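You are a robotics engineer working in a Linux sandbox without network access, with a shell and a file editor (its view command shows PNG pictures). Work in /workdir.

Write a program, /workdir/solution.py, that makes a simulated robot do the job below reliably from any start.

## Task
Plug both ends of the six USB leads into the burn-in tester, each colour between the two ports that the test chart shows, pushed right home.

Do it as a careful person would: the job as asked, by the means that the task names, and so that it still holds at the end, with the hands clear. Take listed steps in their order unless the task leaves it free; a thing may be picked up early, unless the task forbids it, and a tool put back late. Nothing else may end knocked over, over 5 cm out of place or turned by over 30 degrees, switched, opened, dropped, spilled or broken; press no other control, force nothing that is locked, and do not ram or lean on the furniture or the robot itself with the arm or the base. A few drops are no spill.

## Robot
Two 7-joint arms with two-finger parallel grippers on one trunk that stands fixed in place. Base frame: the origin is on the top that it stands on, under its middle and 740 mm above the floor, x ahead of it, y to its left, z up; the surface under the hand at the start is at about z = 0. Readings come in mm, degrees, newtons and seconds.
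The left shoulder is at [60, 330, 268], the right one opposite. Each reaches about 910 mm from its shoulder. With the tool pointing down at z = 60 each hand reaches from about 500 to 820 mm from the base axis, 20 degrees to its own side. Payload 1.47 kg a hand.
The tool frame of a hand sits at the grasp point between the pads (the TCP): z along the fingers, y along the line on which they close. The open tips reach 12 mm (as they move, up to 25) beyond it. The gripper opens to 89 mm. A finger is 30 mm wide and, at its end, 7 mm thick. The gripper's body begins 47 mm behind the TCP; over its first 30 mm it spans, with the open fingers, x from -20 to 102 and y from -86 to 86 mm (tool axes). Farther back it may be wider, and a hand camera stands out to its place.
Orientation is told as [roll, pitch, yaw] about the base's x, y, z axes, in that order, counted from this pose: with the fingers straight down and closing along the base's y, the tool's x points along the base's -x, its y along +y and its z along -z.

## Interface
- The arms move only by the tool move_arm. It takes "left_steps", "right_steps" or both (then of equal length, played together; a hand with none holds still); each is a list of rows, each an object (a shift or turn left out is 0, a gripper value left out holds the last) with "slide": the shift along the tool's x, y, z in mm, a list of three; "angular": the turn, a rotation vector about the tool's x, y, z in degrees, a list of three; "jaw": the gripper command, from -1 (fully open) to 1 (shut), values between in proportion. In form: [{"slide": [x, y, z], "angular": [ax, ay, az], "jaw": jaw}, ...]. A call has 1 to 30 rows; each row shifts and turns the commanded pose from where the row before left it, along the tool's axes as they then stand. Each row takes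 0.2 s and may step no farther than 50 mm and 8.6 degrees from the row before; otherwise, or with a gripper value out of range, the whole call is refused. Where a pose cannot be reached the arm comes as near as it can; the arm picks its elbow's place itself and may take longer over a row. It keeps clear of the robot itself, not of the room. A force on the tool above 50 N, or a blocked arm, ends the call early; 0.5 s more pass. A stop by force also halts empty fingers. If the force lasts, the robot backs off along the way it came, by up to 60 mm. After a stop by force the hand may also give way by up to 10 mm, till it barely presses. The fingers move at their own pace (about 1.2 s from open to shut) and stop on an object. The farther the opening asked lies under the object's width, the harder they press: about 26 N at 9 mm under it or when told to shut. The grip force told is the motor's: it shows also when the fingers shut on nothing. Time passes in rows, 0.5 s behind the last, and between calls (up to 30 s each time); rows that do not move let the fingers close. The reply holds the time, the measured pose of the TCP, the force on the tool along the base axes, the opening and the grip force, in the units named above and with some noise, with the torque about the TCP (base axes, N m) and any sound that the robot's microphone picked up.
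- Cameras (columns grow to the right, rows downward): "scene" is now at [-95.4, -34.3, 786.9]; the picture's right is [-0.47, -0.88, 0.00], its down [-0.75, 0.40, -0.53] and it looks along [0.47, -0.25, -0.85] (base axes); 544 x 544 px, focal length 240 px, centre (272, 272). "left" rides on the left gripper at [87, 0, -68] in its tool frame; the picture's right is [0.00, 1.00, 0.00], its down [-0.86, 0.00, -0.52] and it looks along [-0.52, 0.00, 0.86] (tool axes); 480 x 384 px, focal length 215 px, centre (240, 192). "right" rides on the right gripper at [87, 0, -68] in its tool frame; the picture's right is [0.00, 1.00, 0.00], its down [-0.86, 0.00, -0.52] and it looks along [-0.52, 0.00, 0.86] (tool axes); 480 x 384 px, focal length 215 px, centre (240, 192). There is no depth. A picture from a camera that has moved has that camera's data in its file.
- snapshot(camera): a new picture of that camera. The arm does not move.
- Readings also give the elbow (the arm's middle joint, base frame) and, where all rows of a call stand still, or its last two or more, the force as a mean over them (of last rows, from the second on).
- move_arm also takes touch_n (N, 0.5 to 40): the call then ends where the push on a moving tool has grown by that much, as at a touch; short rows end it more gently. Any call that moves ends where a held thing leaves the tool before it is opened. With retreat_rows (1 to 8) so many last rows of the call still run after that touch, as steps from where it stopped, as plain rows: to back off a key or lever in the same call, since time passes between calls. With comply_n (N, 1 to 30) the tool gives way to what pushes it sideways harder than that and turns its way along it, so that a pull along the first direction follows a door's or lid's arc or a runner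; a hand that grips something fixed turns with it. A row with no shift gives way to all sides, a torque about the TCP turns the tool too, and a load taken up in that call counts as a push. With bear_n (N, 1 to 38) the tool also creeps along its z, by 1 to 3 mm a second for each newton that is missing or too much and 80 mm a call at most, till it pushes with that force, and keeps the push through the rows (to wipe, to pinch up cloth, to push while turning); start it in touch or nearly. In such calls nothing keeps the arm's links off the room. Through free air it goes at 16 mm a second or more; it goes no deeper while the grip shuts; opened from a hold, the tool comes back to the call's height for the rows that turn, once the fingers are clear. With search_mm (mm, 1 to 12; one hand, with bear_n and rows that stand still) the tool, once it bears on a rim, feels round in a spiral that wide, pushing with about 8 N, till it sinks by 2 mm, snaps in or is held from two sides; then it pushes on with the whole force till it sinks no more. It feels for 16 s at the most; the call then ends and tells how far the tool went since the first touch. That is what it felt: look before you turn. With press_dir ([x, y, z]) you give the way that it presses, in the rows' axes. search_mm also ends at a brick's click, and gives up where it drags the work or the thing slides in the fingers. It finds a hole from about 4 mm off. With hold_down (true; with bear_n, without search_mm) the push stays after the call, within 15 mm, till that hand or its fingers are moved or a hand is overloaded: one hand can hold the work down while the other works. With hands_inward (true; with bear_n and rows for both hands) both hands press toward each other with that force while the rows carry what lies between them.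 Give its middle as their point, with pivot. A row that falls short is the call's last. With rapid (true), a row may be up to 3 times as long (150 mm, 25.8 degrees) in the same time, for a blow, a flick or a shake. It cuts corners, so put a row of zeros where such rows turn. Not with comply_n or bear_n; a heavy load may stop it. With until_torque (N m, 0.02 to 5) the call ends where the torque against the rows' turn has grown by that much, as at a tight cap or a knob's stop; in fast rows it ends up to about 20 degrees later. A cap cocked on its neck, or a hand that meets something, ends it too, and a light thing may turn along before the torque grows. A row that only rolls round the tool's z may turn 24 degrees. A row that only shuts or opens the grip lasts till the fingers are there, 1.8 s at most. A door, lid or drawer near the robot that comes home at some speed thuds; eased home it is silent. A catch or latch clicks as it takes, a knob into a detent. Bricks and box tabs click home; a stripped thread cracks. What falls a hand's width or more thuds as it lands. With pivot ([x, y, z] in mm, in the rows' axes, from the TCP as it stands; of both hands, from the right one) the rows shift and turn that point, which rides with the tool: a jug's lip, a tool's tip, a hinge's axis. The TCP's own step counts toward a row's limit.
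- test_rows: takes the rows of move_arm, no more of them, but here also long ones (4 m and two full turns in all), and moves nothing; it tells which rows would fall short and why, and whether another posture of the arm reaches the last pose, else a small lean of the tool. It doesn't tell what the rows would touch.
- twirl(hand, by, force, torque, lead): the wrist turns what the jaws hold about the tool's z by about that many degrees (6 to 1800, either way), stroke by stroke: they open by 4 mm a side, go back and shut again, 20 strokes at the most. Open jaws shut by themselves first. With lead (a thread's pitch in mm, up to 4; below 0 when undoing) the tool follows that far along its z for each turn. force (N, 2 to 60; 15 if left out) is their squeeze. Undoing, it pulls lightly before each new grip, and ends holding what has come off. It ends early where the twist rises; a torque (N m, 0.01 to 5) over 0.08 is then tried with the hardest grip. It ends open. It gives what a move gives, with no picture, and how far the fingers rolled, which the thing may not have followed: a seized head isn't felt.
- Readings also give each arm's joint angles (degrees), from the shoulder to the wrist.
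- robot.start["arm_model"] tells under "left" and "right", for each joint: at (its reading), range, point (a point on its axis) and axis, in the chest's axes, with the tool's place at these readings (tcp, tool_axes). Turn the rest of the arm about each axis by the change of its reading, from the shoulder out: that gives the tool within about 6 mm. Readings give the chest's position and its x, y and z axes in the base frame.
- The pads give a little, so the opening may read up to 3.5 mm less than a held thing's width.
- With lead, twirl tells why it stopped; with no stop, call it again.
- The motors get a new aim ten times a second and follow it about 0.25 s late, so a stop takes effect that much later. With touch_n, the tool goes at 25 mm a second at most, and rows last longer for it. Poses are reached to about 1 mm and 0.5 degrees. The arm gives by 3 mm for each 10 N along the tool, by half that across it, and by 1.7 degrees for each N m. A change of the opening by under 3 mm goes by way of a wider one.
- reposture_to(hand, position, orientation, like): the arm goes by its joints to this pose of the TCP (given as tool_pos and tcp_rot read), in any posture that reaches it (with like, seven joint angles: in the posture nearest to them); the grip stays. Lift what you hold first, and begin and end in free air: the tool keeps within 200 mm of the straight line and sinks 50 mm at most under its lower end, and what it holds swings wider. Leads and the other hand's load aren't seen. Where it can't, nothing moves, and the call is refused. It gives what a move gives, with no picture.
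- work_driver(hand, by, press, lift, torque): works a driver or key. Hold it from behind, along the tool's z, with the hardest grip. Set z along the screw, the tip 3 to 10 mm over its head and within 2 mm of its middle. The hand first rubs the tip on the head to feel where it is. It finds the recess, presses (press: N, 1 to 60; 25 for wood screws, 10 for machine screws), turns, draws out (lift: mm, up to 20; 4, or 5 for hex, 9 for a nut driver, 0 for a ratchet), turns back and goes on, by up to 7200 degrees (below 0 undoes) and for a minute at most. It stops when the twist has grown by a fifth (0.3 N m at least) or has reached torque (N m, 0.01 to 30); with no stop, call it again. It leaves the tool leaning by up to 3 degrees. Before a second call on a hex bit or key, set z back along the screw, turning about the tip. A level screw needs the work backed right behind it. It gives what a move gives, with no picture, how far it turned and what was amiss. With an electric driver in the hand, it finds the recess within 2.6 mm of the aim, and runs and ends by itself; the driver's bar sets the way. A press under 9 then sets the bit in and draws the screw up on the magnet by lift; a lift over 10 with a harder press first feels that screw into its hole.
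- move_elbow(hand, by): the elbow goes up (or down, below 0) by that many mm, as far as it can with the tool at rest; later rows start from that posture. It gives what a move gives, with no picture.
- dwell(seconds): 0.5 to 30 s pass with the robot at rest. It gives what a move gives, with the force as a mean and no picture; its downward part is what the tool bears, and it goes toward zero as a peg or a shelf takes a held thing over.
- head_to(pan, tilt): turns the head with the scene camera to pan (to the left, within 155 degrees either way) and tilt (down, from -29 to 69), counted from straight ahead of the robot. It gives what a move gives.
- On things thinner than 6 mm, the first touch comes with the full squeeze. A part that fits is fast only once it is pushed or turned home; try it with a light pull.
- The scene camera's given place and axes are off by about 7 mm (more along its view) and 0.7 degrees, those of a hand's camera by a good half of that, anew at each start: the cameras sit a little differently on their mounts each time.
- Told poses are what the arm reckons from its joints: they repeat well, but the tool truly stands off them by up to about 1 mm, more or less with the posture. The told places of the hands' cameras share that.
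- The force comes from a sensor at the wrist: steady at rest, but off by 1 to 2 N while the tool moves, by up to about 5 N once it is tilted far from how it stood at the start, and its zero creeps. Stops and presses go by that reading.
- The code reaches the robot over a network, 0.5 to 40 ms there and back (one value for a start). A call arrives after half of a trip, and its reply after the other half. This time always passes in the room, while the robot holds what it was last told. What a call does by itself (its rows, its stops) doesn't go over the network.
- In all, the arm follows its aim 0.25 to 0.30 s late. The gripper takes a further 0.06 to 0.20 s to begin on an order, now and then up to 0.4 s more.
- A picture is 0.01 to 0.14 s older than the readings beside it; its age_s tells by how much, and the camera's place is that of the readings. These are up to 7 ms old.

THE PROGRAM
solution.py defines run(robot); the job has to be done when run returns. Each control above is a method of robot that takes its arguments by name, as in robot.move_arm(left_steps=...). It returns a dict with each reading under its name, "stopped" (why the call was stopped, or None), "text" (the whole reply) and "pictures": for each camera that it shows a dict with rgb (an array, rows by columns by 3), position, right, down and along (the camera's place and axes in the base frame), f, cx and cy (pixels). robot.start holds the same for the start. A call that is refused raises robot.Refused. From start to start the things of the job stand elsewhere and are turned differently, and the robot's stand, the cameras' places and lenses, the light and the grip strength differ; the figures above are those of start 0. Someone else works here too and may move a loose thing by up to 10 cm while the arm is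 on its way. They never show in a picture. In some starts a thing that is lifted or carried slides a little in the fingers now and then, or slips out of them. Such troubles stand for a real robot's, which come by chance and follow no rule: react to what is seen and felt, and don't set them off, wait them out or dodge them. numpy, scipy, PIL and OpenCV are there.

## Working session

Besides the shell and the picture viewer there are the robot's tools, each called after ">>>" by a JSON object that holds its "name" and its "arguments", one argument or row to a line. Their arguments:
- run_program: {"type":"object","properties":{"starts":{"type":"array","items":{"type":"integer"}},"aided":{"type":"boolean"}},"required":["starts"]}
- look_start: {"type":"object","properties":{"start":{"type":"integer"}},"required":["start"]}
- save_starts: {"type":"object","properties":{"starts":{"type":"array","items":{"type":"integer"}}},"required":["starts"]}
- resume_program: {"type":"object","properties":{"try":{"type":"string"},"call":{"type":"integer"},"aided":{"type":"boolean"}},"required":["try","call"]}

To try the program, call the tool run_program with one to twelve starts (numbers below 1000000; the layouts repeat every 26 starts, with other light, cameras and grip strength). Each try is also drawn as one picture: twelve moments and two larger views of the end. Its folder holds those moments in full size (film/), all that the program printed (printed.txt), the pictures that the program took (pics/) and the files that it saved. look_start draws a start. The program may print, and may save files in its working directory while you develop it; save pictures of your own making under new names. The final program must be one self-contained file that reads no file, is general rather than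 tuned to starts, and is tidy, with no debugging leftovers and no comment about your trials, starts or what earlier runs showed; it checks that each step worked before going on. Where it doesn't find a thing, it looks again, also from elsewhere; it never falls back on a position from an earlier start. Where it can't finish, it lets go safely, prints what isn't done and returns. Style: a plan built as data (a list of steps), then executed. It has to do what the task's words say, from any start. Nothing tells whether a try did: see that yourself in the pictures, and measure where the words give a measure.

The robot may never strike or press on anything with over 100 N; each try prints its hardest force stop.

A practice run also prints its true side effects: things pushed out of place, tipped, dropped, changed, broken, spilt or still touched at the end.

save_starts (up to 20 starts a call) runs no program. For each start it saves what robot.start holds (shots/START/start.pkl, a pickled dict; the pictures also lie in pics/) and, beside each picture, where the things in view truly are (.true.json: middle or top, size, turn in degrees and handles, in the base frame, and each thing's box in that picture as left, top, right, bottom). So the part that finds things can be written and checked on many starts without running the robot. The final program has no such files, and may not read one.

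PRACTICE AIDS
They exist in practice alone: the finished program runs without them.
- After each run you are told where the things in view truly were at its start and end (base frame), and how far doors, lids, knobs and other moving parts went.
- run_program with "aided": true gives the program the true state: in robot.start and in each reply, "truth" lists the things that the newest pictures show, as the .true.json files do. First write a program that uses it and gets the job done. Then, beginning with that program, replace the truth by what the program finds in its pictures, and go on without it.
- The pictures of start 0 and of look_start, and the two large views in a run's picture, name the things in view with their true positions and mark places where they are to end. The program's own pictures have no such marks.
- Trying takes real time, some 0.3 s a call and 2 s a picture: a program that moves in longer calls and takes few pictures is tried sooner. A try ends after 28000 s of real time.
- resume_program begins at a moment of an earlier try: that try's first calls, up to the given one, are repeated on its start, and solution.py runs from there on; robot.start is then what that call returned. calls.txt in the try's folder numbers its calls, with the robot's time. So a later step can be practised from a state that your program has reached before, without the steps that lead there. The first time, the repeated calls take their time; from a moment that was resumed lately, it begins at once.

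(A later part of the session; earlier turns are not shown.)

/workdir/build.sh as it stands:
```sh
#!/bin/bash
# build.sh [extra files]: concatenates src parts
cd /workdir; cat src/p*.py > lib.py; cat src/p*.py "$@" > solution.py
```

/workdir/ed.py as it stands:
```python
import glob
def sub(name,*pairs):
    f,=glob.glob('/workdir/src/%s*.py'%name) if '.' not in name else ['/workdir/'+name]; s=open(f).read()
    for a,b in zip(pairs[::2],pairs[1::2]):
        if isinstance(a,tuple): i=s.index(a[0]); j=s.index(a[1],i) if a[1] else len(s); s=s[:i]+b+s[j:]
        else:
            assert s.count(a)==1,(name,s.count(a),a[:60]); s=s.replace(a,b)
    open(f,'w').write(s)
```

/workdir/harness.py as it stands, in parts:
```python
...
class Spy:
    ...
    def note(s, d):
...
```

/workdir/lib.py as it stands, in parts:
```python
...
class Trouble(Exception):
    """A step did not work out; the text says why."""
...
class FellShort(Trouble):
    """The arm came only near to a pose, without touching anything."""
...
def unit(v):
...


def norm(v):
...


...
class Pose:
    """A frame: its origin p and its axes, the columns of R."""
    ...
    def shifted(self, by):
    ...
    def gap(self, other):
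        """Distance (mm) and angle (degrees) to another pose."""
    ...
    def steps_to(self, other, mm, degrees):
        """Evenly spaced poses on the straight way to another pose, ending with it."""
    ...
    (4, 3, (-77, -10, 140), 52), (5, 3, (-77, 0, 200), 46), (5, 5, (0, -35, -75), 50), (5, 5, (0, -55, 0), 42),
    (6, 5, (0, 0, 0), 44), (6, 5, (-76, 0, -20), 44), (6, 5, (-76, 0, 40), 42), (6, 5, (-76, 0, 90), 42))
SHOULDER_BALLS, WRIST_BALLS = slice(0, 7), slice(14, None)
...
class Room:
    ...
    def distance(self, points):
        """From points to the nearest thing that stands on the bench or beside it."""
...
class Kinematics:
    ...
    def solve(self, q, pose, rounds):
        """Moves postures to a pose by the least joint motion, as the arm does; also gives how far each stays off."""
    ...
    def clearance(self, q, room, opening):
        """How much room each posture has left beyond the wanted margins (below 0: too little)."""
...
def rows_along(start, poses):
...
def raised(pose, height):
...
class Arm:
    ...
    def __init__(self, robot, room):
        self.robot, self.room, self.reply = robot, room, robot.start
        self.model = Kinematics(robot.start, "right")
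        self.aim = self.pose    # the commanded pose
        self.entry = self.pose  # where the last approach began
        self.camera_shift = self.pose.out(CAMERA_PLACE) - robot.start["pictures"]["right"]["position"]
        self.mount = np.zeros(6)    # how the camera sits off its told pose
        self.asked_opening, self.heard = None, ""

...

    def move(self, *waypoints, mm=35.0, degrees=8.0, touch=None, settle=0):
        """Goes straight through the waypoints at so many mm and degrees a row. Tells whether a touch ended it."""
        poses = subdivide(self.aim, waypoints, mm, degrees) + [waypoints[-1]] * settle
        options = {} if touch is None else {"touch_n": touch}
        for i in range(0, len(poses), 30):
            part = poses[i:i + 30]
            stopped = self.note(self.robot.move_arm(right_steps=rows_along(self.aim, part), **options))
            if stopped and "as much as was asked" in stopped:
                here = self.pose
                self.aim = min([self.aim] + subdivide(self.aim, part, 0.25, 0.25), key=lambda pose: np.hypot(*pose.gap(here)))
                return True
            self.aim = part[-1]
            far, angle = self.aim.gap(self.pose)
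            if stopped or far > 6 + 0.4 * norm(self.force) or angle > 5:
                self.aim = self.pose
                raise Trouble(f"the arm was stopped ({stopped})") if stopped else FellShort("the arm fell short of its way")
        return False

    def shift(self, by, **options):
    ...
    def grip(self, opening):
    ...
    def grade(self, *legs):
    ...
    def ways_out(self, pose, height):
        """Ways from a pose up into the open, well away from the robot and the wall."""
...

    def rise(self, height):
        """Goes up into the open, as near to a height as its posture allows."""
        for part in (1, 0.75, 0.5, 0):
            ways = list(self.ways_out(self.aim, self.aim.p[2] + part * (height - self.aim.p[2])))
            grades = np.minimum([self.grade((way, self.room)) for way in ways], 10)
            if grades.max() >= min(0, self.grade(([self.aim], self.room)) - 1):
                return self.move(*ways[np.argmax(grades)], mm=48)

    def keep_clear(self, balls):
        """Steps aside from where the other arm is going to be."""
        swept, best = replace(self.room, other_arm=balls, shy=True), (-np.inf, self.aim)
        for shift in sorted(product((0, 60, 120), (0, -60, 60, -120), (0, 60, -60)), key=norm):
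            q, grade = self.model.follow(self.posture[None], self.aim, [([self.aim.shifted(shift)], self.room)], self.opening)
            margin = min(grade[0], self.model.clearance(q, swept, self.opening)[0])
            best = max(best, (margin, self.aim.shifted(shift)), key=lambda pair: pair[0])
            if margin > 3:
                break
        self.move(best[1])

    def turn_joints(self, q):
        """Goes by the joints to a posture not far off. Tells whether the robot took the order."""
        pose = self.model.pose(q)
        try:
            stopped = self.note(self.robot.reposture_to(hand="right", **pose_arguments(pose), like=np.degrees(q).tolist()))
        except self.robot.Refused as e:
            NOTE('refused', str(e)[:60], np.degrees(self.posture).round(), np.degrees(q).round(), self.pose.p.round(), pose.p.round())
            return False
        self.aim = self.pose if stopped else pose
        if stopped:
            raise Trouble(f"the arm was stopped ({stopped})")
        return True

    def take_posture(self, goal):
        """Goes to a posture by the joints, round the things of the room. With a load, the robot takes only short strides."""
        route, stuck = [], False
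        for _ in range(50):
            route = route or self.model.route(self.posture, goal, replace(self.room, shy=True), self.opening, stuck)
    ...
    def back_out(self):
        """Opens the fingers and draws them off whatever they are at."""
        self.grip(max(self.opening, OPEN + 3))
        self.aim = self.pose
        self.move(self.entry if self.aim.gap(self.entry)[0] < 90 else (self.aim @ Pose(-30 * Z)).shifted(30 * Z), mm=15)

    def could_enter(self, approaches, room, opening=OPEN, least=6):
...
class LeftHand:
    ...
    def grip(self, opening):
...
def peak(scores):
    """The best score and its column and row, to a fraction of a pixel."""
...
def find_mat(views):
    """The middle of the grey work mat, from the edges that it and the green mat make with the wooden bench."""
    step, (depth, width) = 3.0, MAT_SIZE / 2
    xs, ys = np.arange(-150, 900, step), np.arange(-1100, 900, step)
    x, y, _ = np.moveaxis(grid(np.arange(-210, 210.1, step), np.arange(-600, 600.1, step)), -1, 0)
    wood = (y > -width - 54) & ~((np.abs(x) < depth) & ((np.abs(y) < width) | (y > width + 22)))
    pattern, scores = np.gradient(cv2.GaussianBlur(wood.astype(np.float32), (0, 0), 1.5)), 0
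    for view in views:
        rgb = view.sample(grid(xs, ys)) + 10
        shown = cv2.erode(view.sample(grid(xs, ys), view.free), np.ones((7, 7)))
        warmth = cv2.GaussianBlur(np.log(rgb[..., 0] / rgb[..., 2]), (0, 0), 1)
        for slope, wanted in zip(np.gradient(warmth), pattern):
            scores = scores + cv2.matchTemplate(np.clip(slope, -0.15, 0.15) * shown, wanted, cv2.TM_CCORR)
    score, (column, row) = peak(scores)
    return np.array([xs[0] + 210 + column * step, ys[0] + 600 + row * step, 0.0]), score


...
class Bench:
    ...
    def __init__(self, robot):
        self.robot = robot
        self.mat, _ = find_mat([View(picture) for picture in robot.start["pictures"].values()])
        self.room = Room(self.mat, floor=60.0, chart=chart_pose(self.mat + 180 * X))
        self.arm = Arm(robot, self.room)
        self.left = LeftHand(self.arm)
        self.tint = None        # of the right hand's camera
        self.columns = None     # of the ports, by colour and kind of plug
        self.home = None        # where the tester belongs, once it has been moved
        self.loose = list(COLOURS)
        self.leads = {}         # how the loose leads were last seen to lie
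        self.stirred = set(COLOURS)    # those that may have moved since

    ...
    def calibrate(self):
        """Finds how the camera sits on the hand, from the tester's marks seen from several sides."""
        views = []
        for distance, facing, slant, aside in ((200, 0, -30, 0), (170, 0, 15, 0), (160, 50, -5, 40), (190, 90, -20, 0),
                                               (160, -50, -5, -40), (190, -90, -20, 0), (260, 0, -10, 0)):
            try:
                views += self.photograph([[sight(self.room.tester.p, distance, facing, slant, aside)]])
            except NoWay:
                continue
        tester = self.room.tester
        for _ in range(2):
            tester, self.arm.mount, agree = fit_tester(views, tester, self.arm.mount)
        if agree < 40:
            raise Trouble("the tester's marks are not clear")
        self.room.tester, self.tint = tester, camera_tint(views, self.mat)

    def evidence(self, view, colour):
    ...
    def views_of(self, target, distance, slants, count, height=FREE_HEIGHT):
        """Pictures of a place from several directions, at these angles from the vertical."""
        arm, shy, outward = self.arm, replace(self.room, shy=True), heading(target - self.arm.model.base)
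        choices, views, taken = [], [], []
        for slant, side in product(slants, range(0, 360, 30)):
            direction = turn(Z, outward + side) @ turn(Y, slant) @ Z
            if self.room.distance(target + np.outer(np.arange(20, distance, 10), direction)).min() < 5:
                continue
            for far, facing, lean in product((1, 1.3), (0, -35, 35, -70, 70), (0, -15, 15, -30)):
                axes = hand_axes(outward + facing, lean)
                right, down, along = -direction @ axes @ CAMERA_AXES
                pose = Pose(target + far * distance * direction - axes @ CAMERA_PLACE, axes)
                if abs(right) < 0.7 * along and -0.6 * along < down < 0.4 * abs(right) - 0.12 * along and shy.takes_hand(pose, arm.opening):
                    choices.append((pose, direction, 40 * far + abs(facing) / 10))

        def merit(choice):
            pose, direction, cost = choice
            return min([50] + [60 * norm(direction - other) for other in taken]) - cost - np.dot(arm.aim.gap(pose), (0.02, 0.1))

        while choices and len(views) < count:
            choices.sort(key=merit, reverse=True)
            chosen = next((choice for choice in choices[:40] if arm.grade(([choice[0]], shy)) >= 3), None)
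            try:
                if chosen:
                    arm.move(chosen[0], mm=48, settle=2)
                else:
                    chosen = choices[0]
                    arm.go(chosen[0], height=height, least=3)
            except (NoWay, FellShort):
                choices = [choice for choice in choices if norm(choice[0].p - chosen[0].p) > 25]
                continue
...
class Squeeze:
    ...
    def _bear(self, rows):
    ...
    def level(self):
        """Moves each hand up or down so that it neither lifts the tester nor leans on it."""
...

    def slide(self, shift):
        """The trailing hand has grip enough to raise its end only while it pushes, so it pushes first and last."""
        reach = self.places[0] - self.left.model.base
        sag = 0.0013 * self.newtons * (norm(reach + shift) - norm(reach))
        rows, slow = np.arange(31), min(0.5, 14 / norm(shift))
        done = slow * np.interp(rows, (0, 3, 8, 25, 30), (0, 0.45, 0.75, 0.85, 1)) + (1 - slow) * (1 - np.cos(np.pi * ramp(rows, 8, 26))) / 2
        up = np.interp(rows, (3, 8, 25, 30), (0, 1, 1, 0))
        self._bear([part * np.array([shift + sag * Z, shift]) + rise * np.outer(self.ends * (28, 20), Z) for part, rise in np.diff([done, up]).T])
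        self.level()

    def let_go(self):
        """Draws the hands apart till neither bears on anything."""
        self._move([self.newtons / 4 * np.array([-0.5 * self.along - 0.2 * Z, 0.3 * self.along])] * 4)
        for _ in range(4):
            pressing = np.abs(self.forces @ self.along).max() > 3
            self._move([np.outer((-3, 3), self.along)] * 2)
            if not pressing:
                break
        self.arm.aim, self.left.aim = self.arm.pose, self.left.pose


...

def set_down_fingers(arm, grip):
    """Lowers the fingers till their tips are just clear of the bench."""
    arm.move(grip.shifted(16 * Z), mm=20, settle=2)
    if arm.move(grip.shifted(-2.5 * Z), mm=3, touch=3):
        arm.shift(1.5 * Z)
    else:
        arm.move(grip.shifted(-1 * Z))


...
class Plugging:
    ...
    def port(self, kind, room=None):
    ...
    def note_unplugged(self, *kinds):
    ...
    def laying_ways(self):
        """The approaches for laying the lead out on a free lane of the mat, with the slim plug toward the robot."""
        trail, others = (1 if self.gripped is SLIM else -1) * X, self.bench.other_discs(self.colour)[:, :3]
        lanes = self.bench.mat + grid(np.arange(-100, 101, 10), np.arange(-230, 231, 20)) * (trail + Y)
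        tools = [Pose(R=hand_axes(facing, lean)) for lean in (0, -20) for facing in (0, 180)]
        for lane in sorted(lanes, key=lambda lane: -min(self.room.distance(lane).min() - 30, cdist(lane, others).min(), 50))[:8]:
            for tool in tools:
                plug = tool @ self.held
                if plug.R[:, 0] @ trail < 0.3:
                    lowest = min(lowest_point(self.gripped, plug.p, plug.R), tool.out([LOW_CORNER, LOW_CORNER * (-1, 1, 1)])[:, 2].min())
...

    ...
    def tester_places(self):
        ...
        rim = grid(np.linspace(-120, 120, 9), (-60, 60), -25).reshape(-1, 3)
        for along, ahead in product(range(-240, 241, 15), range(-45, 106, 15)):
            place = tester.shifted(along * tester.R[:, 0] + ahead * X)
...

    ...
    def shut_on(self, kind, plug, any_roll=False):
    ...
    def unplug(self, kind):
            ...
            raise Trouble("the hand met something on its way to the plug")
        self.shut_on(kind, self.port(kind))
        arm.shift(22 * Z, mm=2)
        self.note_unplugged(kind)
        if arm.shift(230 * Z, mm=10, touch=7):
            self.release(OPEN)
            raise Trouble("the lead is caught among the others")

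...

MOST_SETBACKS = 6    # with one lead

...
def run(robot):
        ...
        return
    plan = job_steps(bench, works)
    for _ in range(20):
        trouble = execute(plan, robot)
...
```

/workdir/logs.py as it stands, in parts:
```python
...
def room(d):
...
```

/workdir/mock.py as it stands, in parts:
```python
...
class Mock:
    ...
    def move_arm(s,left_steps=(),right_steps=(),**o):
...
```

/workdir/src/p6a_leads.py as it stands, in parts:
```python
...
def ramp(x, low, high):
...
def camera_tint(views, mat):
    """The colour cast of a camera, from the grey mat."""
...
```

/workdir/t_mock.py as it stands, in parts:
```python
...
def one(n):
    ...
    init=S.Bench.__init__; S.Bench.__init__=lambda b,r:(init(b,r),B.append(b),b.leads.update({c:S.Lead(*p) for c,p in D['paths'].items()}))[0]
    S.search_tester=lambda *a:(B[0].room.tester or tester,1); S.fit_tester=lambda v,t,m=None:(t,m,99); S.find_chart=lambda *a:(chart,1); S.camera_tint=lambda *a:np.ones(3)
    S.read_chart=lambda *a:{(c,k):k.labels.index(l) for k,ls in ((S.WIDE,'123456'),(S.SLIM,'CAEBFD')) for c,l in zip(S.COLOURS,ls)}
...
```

```bash
cd /workdir && export OMP_NUM_THREADS=1 OPENBLAS_NUM_THREADS=1 && cat > e1.py <<'E'
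from ed import sub
sub('p2','(6, 5, (0, 0, 0), 44), (6, 5, (-76, 0, -20)','(6, 5, (0, 5, 0), 45), (6, 5, (-76, 0, -20)')
sub('p3',
'''        self.entry = self.pose  # where the last approach began
''','''        self.entry = self.pose  # where the last approach began
        self.trail = []         # the poses that it came by in its present posture, the latest first
''',
'''    def move(self, *waypoints, mm=35.0, degrees=8.0''','''    def give_up_move(self, stopped):
        """After a stop that the tool did not feel, a link is against something: eases off to where there is most room."""
        self.aim = self.pose
        if norm(self.force) < 6 and "blocked" in stopped:
            places = self.aim.p + 25 * unit(list(product((-1, 0, 1), repeat=3)))
            q, miss = self.model.solve(np.tile(self.posture, (len(places), 1)), Pose(places, self.aim.R), 4)
            free = Pose(places[np.argmax(self.model.clearance(q, self.room, self.opening) - 10 * miss)], self.aim.R)
            self.note(self.robot.move_arm(right_steps=rows_along(self.aim, self.aim.steps_to(free, 8, 8)), touch_n=8))
            self.aim = self.pose
        raise Trouble(f"the arm was stopped ({stopped})")

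    def move(self, *waypoints, mm=35.0, degrees=8.0''',
'''        options = {} if touch is None else {"touch_n": touch}
''','''        options = {} if touch is None else {"touch_n": touch}
        self.trail = [*waypoints[-2::-1], self.aim, *self.trail][:12]
''',
'''            self.aim = part[-1]
            far, angle = self.aim.gap(self.pose)
            if stopped or far > 6 + 0.4 * norm(self.force) or angle > 5:
                self.aim = self.pose
                raise Trouble(f"the arm was stopped ({stopped})") if stopped else FellShort("the arm fell short of its way")
''','''            if stopped:
                self.give_up_move(stopped)
            self.aim = part[-1]
            far, angle = self.aim.gap(self.pose)
            if far > 6 + 0.4 * norm(self.force) or angle > 5:
                self.aim = self.pose
                raise FellShort("the arm fell short of its way")
''',
('    def rise(self','    def keep_clear'),'''    def rise(self, height):
        """Goes up into the open, as near to a height as its posture allows. From a dead end it first goes back as it came."""
        back = [raised(pose, self.aim.p[2]) for pose in (self.aim, *self.trail)]
        least = min(0, self.grade(([self.aim], self.room)) - 1)
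        for (count, pose), part in product(enumerate(back), (1, 0.75, 0.5, 0)):
            ways = [back[1:count + 1] + way for way in self.ways_out(pose, pose.p[2] + part * (height - pose.p[2]))]
            grades = np.minimum([self.grade((way, self.room)) for way in ways], 10)
            if grades.max() >= least:
                self.move(*ways[np.argmax(grades)], mm=48)
                return

''',
'''        self.aim = self.pose if stopped else pose
        if stopped:
            raise Trouble(f"the arm was stopped ({stopped})")
''','''        self.aim, self.trail = pose, []
        if stopped:
            self.give_up_move(stopped)
''',
'''        self.move(self.entry if self.aim.gap(self.entry)[0] < 90 else (self.aim @ Pose(-30 * Z)).shifted(30 * Z), mm=15)
''','''        far, angle = self.aim.gap(self.entry)
        poses = [self.entry] * (far < 90 and angle < 25) + [(self.aim @ Pose(-30 * Z)).shifted(up * Z) for up in (30, 0)] + [self.aim]
        self.move(max(poses, key=lambda pose: min(self.grade(([pose], self.room)), -6)), mm=15)
''')
sub('p7',
'''        self.room.tester, self.tint = tester, camera_tint(views, self.mat)
''','''        mat = find_mat(views)
        if norm(mat - self.mat) < 40:
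            self.mat = self.room.mat = mat
        self.room.tester, self.tint = tester, camera_tint(views, self.mat)
''','self.mat, _ = find_mat','self.mat = find_mat',
'product((1, 1.3), (0, -35','product((1, 1.3, 1.6), (0, -35',
'''            chosen = next((choice for choice in choices[:40] if arm.grade(([choice[0]], shy)) >= 3), None)
''','''            chosen = next((choice for choice in choices[:100] if arm.grade(([choice[0]], shy)) >= 5), None)
            if not chosen and len(views) >= 2:
                break
''')
sub('p5','    score, (column, row) = peak(scores)\n','    column, row = peak(scores)[1]\n','row * step, 0.0]), score','row * step, 0.0])')
sub('p8a',
('    def slide(self, shift)','    def let_go'),'''    def slide(self, shift):
        """The trailing hand has grip enough to raise its end only once it pushes. The left hand gives way under the weight."""
        reach = self.places[0] - self.left.model.base
        sag = 0.0013 * self.newtons * (norm(reach + shift) - norm(reach))
        rows, first = np.arange(31), min(0.5, 12 / norm(shift))
        done = first * np.interp(rows, (0, 3, 8), (0, 0.6, 1)) + (1 - first) * (1 - np.cos(np.pi * ramp(rows, 8, 24))) / 2
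        up = np.interp(rows, (3, 8, 24, 30), (0, 1, 1, 0.1))
        lifts = self.ends[:, None] * np.array([30 * Z + 5 * self.along, 20 * Z])
        self._bear([part * np.array([shift + sag * Z, shift]) + rise * lifts for part, rise in np.diff([done, up]).T])
        self.level()

''')
sub('p8b','''    set_down_fingers(arm, grip)
    arm.grip(0)
''','''    set_down_fingers(arm, grip)
    arm.grip(opening - 7)
    arm.shift(-3 * Z, mm=1, touch=1.5)    # tilted fingers come clear of the bench as they close
    arm.grip(0)
''')
sub('p8c','range(-240, 241, 15)','range(-330, 331, 15)',
'''        self.shut_on(kind, self.port(kind))
        arm.shift(22 * Z, mm=2)
        self.note_unplugged(kind)
''','''        self.note_unplugged(kind)
        self.shut_on(kind, self.port(kind))
        arm.shift(22 * Z, mm=2)
''',
'''-min(self.room.distance(lane).min() - 30, cdist(lane, others).min(), 50))[:8]''','''-min(self.room.distance(lane).min() / 2 - 15, cdist(lane, others).min()))[:8]''')
sub('p9','range(20)','range(30)','MOST_SETBACKS = 6 ','MOST_SETBACKS = 9 ')
E
python e1.py && ./build.sh harness.py && cat src/p6a_leads.py src/p6b_plugs.py && sed -i 's/S.camera_tint=lambda/fm=S.find_mat; S.find_mat=lambda v:B[0].mat if B else fm(v); S.camera_tint=lambda/' t_mock.py && (timeout 900 python t_mock.py 15 9 4 6 > tmp/mock.txt 2>&1 &)
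```

```text
# ---------------------------------------------------------------- seeing the leads

def ramp(x, low, high):
    return np.clip((x - low) / (high - low), 0, 1)


def camera_tint(views, mat):
    """The colour cast of a camera, from the grey mat."""
    points = mat + grid(np.arange(-160, 161, 8.0), np.arange(-270, 271, 8.0))
    rgb = np.concatenate([view.sample(points)[view.shows(points)] for view in views]) + 1
    return np.median(rgb / rgb[:, 1:2], axis=0).astype(np.float32)


def bench_pixels(view, room):
    """1 where a picture shows the bench's top, 0 where the hand, the tester, the chart or the wall is before it."""
    rays = view.ray(grid(np.arange(view.rgb.shape[1]), np.arange(view.rgb.shape[0]))[..., :2]).astype(np.float32)
    hidden = (rays[..., 2] > -0.1) | (view.pose.p[1] - rays[..., 1] * view.pose.p[2] / np.minimum(rays[..., 2], -0.1) < room.wall_y + 8)
    for pose, low, high in ((room.tester, (-121.5, -61.5, -50), (121.5, 61.5, 1)), (room.chart, (-213, -4, -3), (213, 310, 1))):
        origin, local = pose.into(view.pose.p), rays @ pose.R + 1e-9
        a, b = (low - origin) / local, (high - origin) / local
        hidden |= np.maximum(np.minimum(a, b).max(2), 0) < np.maximum(a, b).min(2)
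    return view.free * ~hidden


def likeness(view, colour, tint, size):
    """How much each pixel looks like a lead of that colour, 0 to 1; `size` pixels is about a plug's length."""
    rgb = cv2.GaussianBlur(view.rgb, (0, 0), 0.6)
    rgb = rgb / (1 + (tint - 1) * ramp(rgb.min(2, keepdims=True), 250, 215))
    r, g, b = np.moveaxis(rgb / (rgb.max(2, keepdims=True) + 8), -1, 0)
    if colour == "red":
        like = ramp(r - g - 0.7 * np.abs(g - b), 0.14, 0.42)
    elif colour == "yellow":
        like = ramp(np.minimum(g - b - 1.3 * (r - g), 2 * (r - g) + 0.3), 0.04, 0.26) * ramp(r - b, 0.15, 0.35)
    elif colour == "green":
        like = ramp(g - np.maximum(r, b) - 0.4 * np.maximum(b - r, 0), 0.06, 0.24)
    elif colour == "blue":
        like = ramp(b - np.maximum(r, g), 0.03, 0.3)
    else:
        light, square = rgb[..., 1] + 4, np.ones((int(size), int(size)))
        wipe, stricter = (cv2.MORPH_OPEN, np.maximum) if colour == "white" else (cv2.MORPH_CLOSE, np.minimum)
        filled = light[tuple(ndimage.distance_transform_edt(view.bench == 0, None, False, True))]
        usual = cv2.medianBlur(np.minimum(filled, 255).astype(np.uint8), 2 * int(size) + 1) + 0.5
        ground = np.where(view.bench > 0, stricter(usual, cv2.morphologyEx(filled, wipe, square)), cv2.morphologyEx(light, wipe, square))
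        tinted = np.maximum.reduce([r - b, 2 * (b - r), 2 * (g - r), 1.5 * (r - g)])
        like = ramp(tinted, 0.45, 0.22) * ramp(light / ground, *((1.08, 1.4) if colour == "white" else (0.9, 0.62)))
    return (like * view.free).astype(np.float32)


def paleness(view, tint):
    """Where a white thing might be; lit from the side, it is as grey as the wall."""
    rgb = cv2.GaussianBlur(view.rgb, (0, 0), 0.6) / tint + 1
    return np.float32(0.4 * ramp(rgb.min(2) / rgb.max(2), 0.55, 0.7) * ramp(rgb[..., 1] / np.median(rgb[..., 1]), 0.6, 0.85) * view.free)


LEAD_POINTS = 69    # about 4 mm apart
END = {SLIM: 0, WIDE: LEAD_POINTS - 1}


@dataclass
class Lead:
    """A loose lead as it lies."""
    path: np.ndarray     # from the middle of the slim plug's body to that of the wide one's
    shown: np.ndarray    # how well its colour shows along the path

    def plug(self, kind):
        """A plug's rough pose."""
        path = self.path if kind is SLIM else self.path[::-1]
        return Pose(path[0], turn(Z, heading(path[0] - path[6]))) @ Pose(kind.body[0] / 2 * X)

    def discs(self):
        """Rows of centre and radius of discs that cover it."""
        rows = [np.c_[self.path, np.full(LEAD_POINTS, CABLE_RADIUS)]]
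        for kind in (SLIM, WIDE):
            radius = kind.body[1] / 2
            rows += [[np.r_[self.plug(kind).out(x * X), radius]] for x in np.linspace(4 - kind.body[0], kind.shell[0] - 5, 5)]
        return np.concatenate(rows)

    def gap_to(self, tester):
        """How far it stays from the tester's outline; below 0 it lies under it."""
        return box_distance(tester.into(self.path)[:, :2], -TESTER_SIZE[:2] / 2, TESTER_SIZE[:2] / 2).min()

    def lies_under(self, other):
        near = cdist(self.path, other.path) < 5
        return bool(near.any() and self.shown[near.any(1)].min() / np.median(self.shown + 0.05)
                    < other.shown[near.any(0)].min() / np.median(other.shown + 0.05))

    def dragged(self, index, shift):
        """How it comes to lie when one of its points is drawn along: stiff near the fingers, trailing beyond."""
        path, stiff = self.path + shift, 11
        for tail in (np.arange(index - stiff, -1, -1), np.arange(index + stiff, LEAD_POINTS)):
            if len(tail) > 3:
                knee = path[tail[0]]
                link = path[tail[-1]] - knee
                before = wrap(heading(link) - heading(-shift))
                after = 2 * np.degrees(np.arctan(np.tan(np.radians(before) / 2) * np.exp(-norm(shift) / (norm(link) + 30))))
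                path[tail] = knee + (path[tail] - knee) @ turn(Z, np.clip(after - before, -50, 50)).T
        return Lead(path, self.shown)


def plug_pattern(kind, angle, step):
    """Weights that answer to a plug lying flat with that heading, and not to a mere cable or patch."""
    x, y, _ = np.moveaxis(grid(*[np.arange(-36, 36.1, step)] * 2) @ turn(Z, angle), -1, 0)
    length, width, _ = np.array(kind.body) / 2
    body = np.maximum(np.abs(x) - length, np.abs(y) - width)
    tail = np.maximum(np.abs(x + length + 9) - 9, np.abs(y) - 2.5)
    inside = ramp(body, 1, -1) + ramp(tail, 1, -1) * ramp(body, -1, 1)
    around = ramp(np.minimum(body, tail - 1), 1, 3) * ramp(np.minimum(body, tail), 9, 7) * (np.abs(y) > 4)
    return (inside / inside.sum() - around / around.sum()).astype(np.float32)


def lead_trails(like, filled, seen, points):
    """Ways from a plug along a cable to a plug in a map of a colour's likeness, with their merits, the best first.

    A way may run on where nothing is seen. `filled` is the map that plugs are looked for in.
    """
    step, (rows, columns) = points[0, 1, 0] - points[0, 0, 0], like.shape
    plug = np.max([cv2.filter2D(filled, -1, plug_pattern(kind, angle, step)) for kind in END for angle in range(0, 360, 15)], 0).ravel()
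    cost = np.where(seen, 1.1 - np.minimum(2 * like, 0.8 + 0.2 * like), 0.4).ravel()
    index, hops = np.arange(like.size).reshape(like.shape)[2:-2, 2:-2].ravel(), []
    for down, right in ((0, 1), (1, 0), (1, 1), (1, -1), (1, 2), (1, -2), (2, 1), (2, -1)):
        other = index + down * columns + right
        hops.append((np.hypot(down, right) * step * (cost[index] + cost[other]) / 2, index, other))
    weights, first, second = map(np.concatenate, zip(*hops))
    graph, flat = sparse.csr_matrix((weights, (first, second)), (like.size, like.size)), points.reshape(-1, 3)
    peaks = np.flatnonzero((plug == ndimage.maximum_filter(plug.reshape(rows, columns), 15).ravel()) & (plug > 0.25))
    found = []
    for start in peaks[np.argsort(-plug[peaks])][:6]:
        spent, before = dijkstra(graph, False, start, True, limit=160)
        before = np.where(before < 0, np.arange(like.size), before)
        length, back = norm(flat - flat[before]), before
        for _ in range(9):
            length, back = length + length[back], back[back]
        merit = plug[start] + np.where(seen.ravel(), plug, 0.1) - spent / 130 - np.maximum(np.abs(length - 272) - 12, 0) / 60
        trail = [int(np.argmax(merit))]
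        while trail[-1] != start:
            trail.append(before[trail[-1]])
        found.append((merit.max(), flat[trail]))
    return sorted(found, key=lambda pair: -pair[0])


def evened(path):
    """A way of grid points made smooth, with evenly spaced points."""
    path = ndimage.gaussian_filter1d(np.pad(path, ((8, 8), (0, 0)), "reflect", reflect_type="odd"), 2, axis=0)[8:-8]
    along = np.r_[0, np.cumsum(norm(np.diff(path, axis=0)))]
    return np.column_stack([np.interp(np.linspace(0, along[-1], LEAD_POINTS), along, values) for values in path.T])


def fit_ends(evidence, path):
    """Fits the slim plug to a way's start and the wide one to its end. Gives the way between them and their merit."""
    rough, merits = Lead(evened(path), None), 0.0
    for kind in END:
        start = rough.plug(kind)
        places = start.out(grid(np.arange(-10, 17, 2.0), (-2, 0, 2)).reshape(-1, 3))
        pose, merit = climb(plug_merit(evidence, kind, 0.1), kind, places, np.tile(start.R, (len(places), 1, 1)), ((3, 8, 1.4, 1.7), (2, 8, 0.8, 1.0)))
        middle, rear = pose.out(np.outer((-0.5, -1), kind.body[0] * X)) * (1, 1, 0) + path[0] * Z
        if merit > 0.35:
            path = np.r_[np.linspace(middle, rear, 6), path[np.argmin(norm(path[:30] - rear)) + 2:]]
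        path, merits = path[::-1], merits + max(merit, 0.2)
    return evened(path), merits


def find_leads(views, colours, tint, room, before):
    """The loose leads of some colours, from pictures of the whole bench. One seen before is unlikely to have swapped ends."""
    points = grid(np.arange(-30, room.mat[0] + 340, 2.0), np.arange(room.wall_y, room.mat[1] + 397, 2.0), 4.0)
    weights = [(view.sample(points, view.bench) > 0.99) * (300 / norm(points - view.pose.p)) ** 6 for view in views]
    shaded = box_distance(room.tester.into(points)[..., :2], -TESTER_SIZE[:2] / 2, TESTER_SIZE[:2] / 2) < 18
    total, leads = sum(weights), {}

    def read(image, path):
        return ndimage.map_coordinates(image, (path - points[0, 0]).T[1::-1] / 2, order=1)

    for colour in colours:
        evidence = [Evidence(view, likeness(view, colour, tint, 22)) for view in views]
        like = filled = np.float32(sum(weight * item.view.sample(points, item.like) for item, weight in zip(evidence, weights)) / (total + 1e-3))
        if colour == "black":    # the glossy top of a black plug looks grey
            filled = np.where(shaded, 0.6 * like, cv2.morphologyEx(like, cv2.MORPH_CLOSE, cv2.getStructuringElement(cv2.MORPH_ELLIPSE, (11, 11))))
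        trails, bulk, found = lead_trails(like, filled, total > 0.01, points), cv2.GaussianBlur(filled, (0, 0), 4), []
        for i, (merit, trail) in enumerate(trails):
            if merit > max(0, trails[0][0] - 0.5) and all(cdist(trail[[0, -1]], other[[0, -1]]).min(1).max() > 8 for _, other in trails[:i]):
                for path, fit in (fit_ends(evidence, trail), fit_ends(evidence, trail[::-1])):
                    kept = colour in before and (path[-1] - path[0]) @ (before[colour].path[-1] - before[colour].path[0]) > 0
                    found.append((merit + 2 * fit + read(bulk, path[[0, -1]]) @ (-0.5, 0.5) + kept, path))
        if found:
            path = max(found, key=lambda pair: pair[0])[1]
            leads[colour] = Lead(path, read(like, path))
    return leads


# ---------------------------------------------------------------- seeing a plug
# A plug's pose has its origin where the shell leaves the body, x toward the tip and y across the width.

def box_edges(size, middle, skip_rear=False):
    """Points along a box's edges, with the normals of the two faces that meet there."""
    rows, half = [], np.array(size) / 2
    for along, (a, b) in zip((X, Y, Z), ((Y, Z), (X, Z), (X, Y))):
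        count = max(1, round(size @ along / 3))
        for first, second in ((s * a, t * b) for s in (-1, 1) for t in (-1, 1)):
            if not (skip_rear and first[0] < 0):
                rows += [(middle * X + half * (first + second + k * along), first, second) for k in (np.arange(count) * 2 + 1) / count - 1]
    return np.float32(rows).transpose(1, 0, 2)


class PlugShape:
    def __init__(self, kind):
        length = kind.body[0]
        body, shell = box_edges(np.array(kind.body) - 2, -length / 2), box_edges(kind.shell, kind.shell[0] / 2, True)
        self.kind, self.on_body = kind, np.r_[np.ones(body.shape[1]), np.zeros(shell.shape[1])].astype(np.float32)
        self.points, self.first, self.second = np.concatenate([body, shell], 1)
        self.tail = np.float32([(-length - d, 0, 0) for d in (2.5, 5, 7.5, 10)])
        self.radii = np.float32(np.r_[self.on_body, np.repeat([3.0, 2.8, 2.6, 2.4], 2)])    # of the edges and the tail
        self.girth = len(self.points) / 2 + 8
        self.core = np.float32([(-length * a, kind.body[1] * b, 0) for a in (0.15, 0.38, 0.62, 0.85) for b in (-0.3, 0, 0.3)])


SHAPES = {kind: PlugShape(kind) for kind in (WIDE, SLIM)}


class Evidence:
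    """A picture prepared for judging poses of a plug of one colour."""

    def __init__(self, view, like, contrast=0.35):
        self.view, self.like, self.contrast = view, like, contrast    # the contrast that makes half an edge
        image = np.dstack([np.log(view.rgb + 12), like]).astype(np.float32)
        self.images = {reach: cv2.GaussianBlur(image, (0, 0), 0.6 * reach) for reach in (3.0, 1.7, 1.0)}

    def score(self, shape, places, axes, reach):
        """For each pose, how well its edges and its colour agree with the picture, about 0 to 1."""
        view = self.view
        axes, places = (view.pose.R.T @ axes).astype(np.float32), view.pose.into(places).astype(np.float32)
        eye = -np.einsum("ni,nij->nj", places, axes)

        def project(points):
            local = axes @ points.T + places[..., None]
            return (local[:, 0] + 1j * local[:, 1]) * (np.float32(view.f) / local[:, 2]) + np.complex64(complex(*view.centre))

        def read(image, pixels):
            return cv2.remap(image, np.ascontiguousarray(pixels, np.complex64).view(np.float32).reshape(*pixels.shape, 2), None, cv2.INTER_LINEAR)

        a, b = ((eye @ n.T - (shape.points * n).sum(1)) / norm(eye)[:, None] for n in (shape.first, shape.second))
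        pixels, tail = project(shape.points), project(shape.tail)
        run = project(shape.points + np.cross(shape.first, shape.second)) - pixels
        scale, across = np.float32(view.f) / places[:, 2:], 1j * np.exp(1j * np.angle(tail[:, :1] - tail[:, -1:]))
        sides = np.tile(np.hstack([across, -across]), len(shape.tail))
        outline, length, on_body = (np.hstack([part, np.ones(sides.shape, np.float32)])
                                    for part in (a * b < 0, np.minimum(np.abs(run) / scale, 1), shape.on_body + 0 * a))
        crease = np.hstack([ramp(np.minimum(a, b), 0.12, 0.35), np.zeros(sides.shape, np.float32)])
        outward = np.hstack([1j * np.sign(a) * run / (np.abs(run) + 1e-6), sides])
        pixels = np.hstack([pixels, tail.repeat(2, 1)]) + outward * outline * scale * shape.radii
        step = read(self.images[reach], pixels - reach * outward) - read(self.images[reach], pixels + reach * outward)
        contrast = np.sqrt(np.einsum("nki,nki->nk", step[..., :3], step[..., :3]))
        edge = contrast / (contrast + self.contrast)
        agreement = outline * (edge - 0.3 + on_body * (0.5 * step[..., 3] - 0.1)) + 0.5 * crease * (edge - 0.25)
        core = project(shape.core)
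        filled = 0.4 + (np.sqrt(read(self.like, core)) - 0.4) * read(view.free, core)
        return ((0.15 * outline + (agreement - 0.15 * outline) * read(view.free, pixels)) * length).sum(1) / shape.girth + 0.25 * filled.mean(1)


def plug_places(evidence, points, count):
    """Those of a block of points (planes, rows, columns) that the pictures show inside a plug-sized spot."""
    answers, flat = [], points.reshape(-1, *points.shape[2:])
    for item in evidence:
        scale = item.view.f / norm(points.mean((0, 1, 2)) - item.view.pose.p)
        spot = cv2.GaussianBlur(item.like, (0, 0), 4.5 * scale) - 0.6 * cv2.GaussianBlur(item.like, (0, 0), 14 * scale)
        answers.append(np.where(item.view.shows(flat), item.view.sample(flat, spot), 0.15).reshape(points.shape[:3]))
    answer = 0.3 * np.min(answers, 0) + 0.7 * np.mean(answers, 0)
    peaks = (answer == ndimage.maximum_filter(answer, 7)) & (answer > max(0.16, 0.6 * answer.max()))
    return points[peaks][np.argsort(-answer[peaks])][:count]


def lowest_point(kind, places, axes):
    """The height of the lowest corner for poses of a plug."""
    rise = axes[..., 2, :]
    return places[..., 2] + np.minimum(-rise[..., 0] * kind.body[0] - np.abs(rise) @ kind.body, rise[..., 0] * kind.shell[0] - np.abs(rise) @ kind.shell) / 2


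def climb(merit, kind, places, axes, stages, freedom=np.ones(6)):
    """Improves poses by ever finer random trials; a stage is (poses kept, rounds, mm, pixels). Gives the best and its merit."""
    random, middle, trials = np.random.default_rng(0), kind.body[0] * 0.4, 48
    centres, merits = places - axes[..., 0] * middle, merit(places, axes, stages[0][3])
    shares = np.log(9.5 / np.arange(1, 10))
    for keep, rounds, mm, reach in stages:
        chosen, merits = [], merits.copy()
        while len(chosen) < keep and merits.max() > -9:
            chosen.append(np.argmax(merits))
            merits[(np.abs(np.einsum("nij,ij->nj", axes, axes[chosen[-1]])).min(1) > np.cos(mm / 5)) & (axes[..., 0] @ axes[chosen[-1], :, 0] > 0)
                   & (norm(centres - centres[chosen[-1]]) < 2 * mm)] = -10
        centres, axes = centres[chosen], axes[chosen]
        spread = np.tile(np.diag(mm * freedom * (1, 1, 1, 0.1, 0.07, 0.07) + 1e-6) ** 2, (len(chosen), 1, 1))
        for _ in range(rounds):
            moves = random.normal(size=(len(chosen), trials, 6)) @ np.linalg.cholesky(spread).transpose(0, 2, 1)
            turned = (axes[:, None] @ Rotation.from_rotvec(moves[..., 3:].reshape(-1, 3)).as_matrix().reshape(-1, trials, 3, 3)).reshape(-1, 3, 3)
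            shifted = (centres[:, None] + moves[..., :3] @ axes.transpose(0, 2, 1)).reshape(-1, 3)
            order = np.argsort(-merit(shifted + turned[..., 0] * middle, turned, reach).reshape(-1, trials))
            best = np.take_along_axis(moves, order[:, :len(shares), None], 1)
            move = shares @ best / shares.sum()
            spread = 0.6 * spread + 0.4 * np.einsum("k,nki,nkj->nij", shares / shares.sum(), best, best)
            centres, axes = centres + np.einsum("nij,nj->ni", axes, move[:, :3]), axes @ Rotation.from_rotvec(move[:, 3:]).as_matrix()
        merits = merit(centres + axes[..., 0] * middle, axes, reach)
    i = np.argmax(merits)
    return Pose(centres[i] + axes[i, :, 0] * middle, axes[i]), float(merits[i])


def plug_merit(evidence, kind, flatness):
    """A function that judges poses of a plug by those pictures that show it. `flatness` is the bonus for lying flat."""
    def merit(places, axes, reach):
        low, probes = lowest_point(kind, places, axes) + 1, places[None, ::1 + len(places) // 50]
        showing = [item for item in evidence if item.view.shows(probes).any()] or evidence
        shares = [norm(item.view.pose.p - places[0]) ** -2 for item in showing]
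        return np.average([item.score(SHAPES[kind], places, axes, reach) for item in showing], 0, shares) \
            - 0.03 * np.maximum(-low - 1, 0) - 0.03 * ramp(low, 1, 5) - flatness * np.tanh(4 * norm(axes[:, :2, 2]))
    return merit


def find_lying_plug(evidence, kind, spots):
    """A plug with the middle of its body near one of some spots: its pose, z upward, and its merit."""
    turns = [turn(Z, yaw) @ turn(Y, dip) @ turn(X, roll) for dip, every in ((-25, 30), (0, 15), (25, 20), (50, 30))
             for yaw in range(0, 360, every) for roll in (-45, 0, 45, 90)]
    axes = np.tile(turns, (len(spots), 1, 1))
    places = spots.repeat(len(turns), 0) + axes[..., 0] * kind.body[0] / 2
    pose, best = climb(plug_merit(evidence, kind, 0.1), kind, places, axes, ((24, 6, 2.5, 3.0), (12, 12, 1.4, 1.7), (6, 18, 0.8, 1.0)))
    return (pose if pose.R[2, 2] > 0 else pose @ Pose(R=turn(X, 180))), best


def find_hanging_plug(evidence, expected):
    """The wide plug that hangs about plumb near an expected pose: its pose and its merit."""
    fits = plug_merit(evidence, WIDE, 0.0)

    def merit(places, axes, reach):
        far = norm(expected.into(places) / (14, 24, 18))
        return fits(places, axes, reach) - 0.1 * ramp(norm(axes[:, :2, 0]), 0.08, 0.4) - 0.08 * ramp(far, 0.6, 2)

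    near, span = expected.out(-WIDE.body[0] / 2 * X), np.arange(-60, 61, 2.0)
    spots = plug_places(evidence, np.stack([near + grid(span, span, z) for z in np.arange(-30, 41, 2.0)]), 3) - WIDE.body[0] / 2 * Z
    places = np.r_[expected.out(list(product(range(-9, 10, 3), range(-21, 22, 3), range(-15, 16, 3)))), spots]
    turns = np.array([turn(Z, twist) @ expected.R for twist in (-50, -25, 0, 25, 50)])
    pose, best = climb(merit, WIDE, places.repeat(len(turns), 0), np.tile(turns, (len(places), 1, 1)), ((40, 6, 1.6, 1.7), (12, 12, 1.2, 1.7), (6, 18, 0.8, 1.0)))
    return (pose if pose.R[:, 2] @ expected.R[:, 2] > 0 else pose @ Pose(R=turn(X, 180))), best
```

```bash
cd /workdir && sleep 200; cat tmp/mock.txt
```

```text
15 [cpu 99 t 1311 gap 13] bla:drag(i23,tilt0,80,-120) bla yel blu gre red:TILT(-1,-134)20/4/-15 red:drag(i20,tilt0,100,160) red whi:SLIDE(27,30)20/4/-15 whi:drag(i0,tilt25,60,60) whi put:SLIDE(-26,105)20/4/-15
9 [cpu 129 t 1057 gap 13] bla:drag(i5,tilt25,100,-20) bla whi yel:drag(i50,tilt0,100,160) yel:drag(i1,tilt0,40,-20) yel gre blu:drag(i5,tilt25,160,0) blu red:TILT(25,-105)20/4/-30 red put:SLIDE(-25,105)20/4/-30
4 [cpu 95 t 1523 gap 13] bla:TILT(60,60)20/20/-15 bla whi:drag(i23,tilt25,200,20) whi yel blu gre:drag(i23,tilt6,100,-20) gre:drag(i1,tilt7,60,-20) gre:drag(i1,tilt0,40,0) gre:drag(i4,tilt25,100,-20) gre red:TILT(1,-165)27/4/-15 red:drag(i11,tilt0,-60,-140) red put:SLIDE(-61,105)27/4/-15
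6 [cpu 41 t 895 gap 13] red bla whi:drag(i14,tilt0,140,-20) whi yel gre:drag(i1,tilt0,160,-40) gre blu:drag(i56,tilt6,80,180) blu
```

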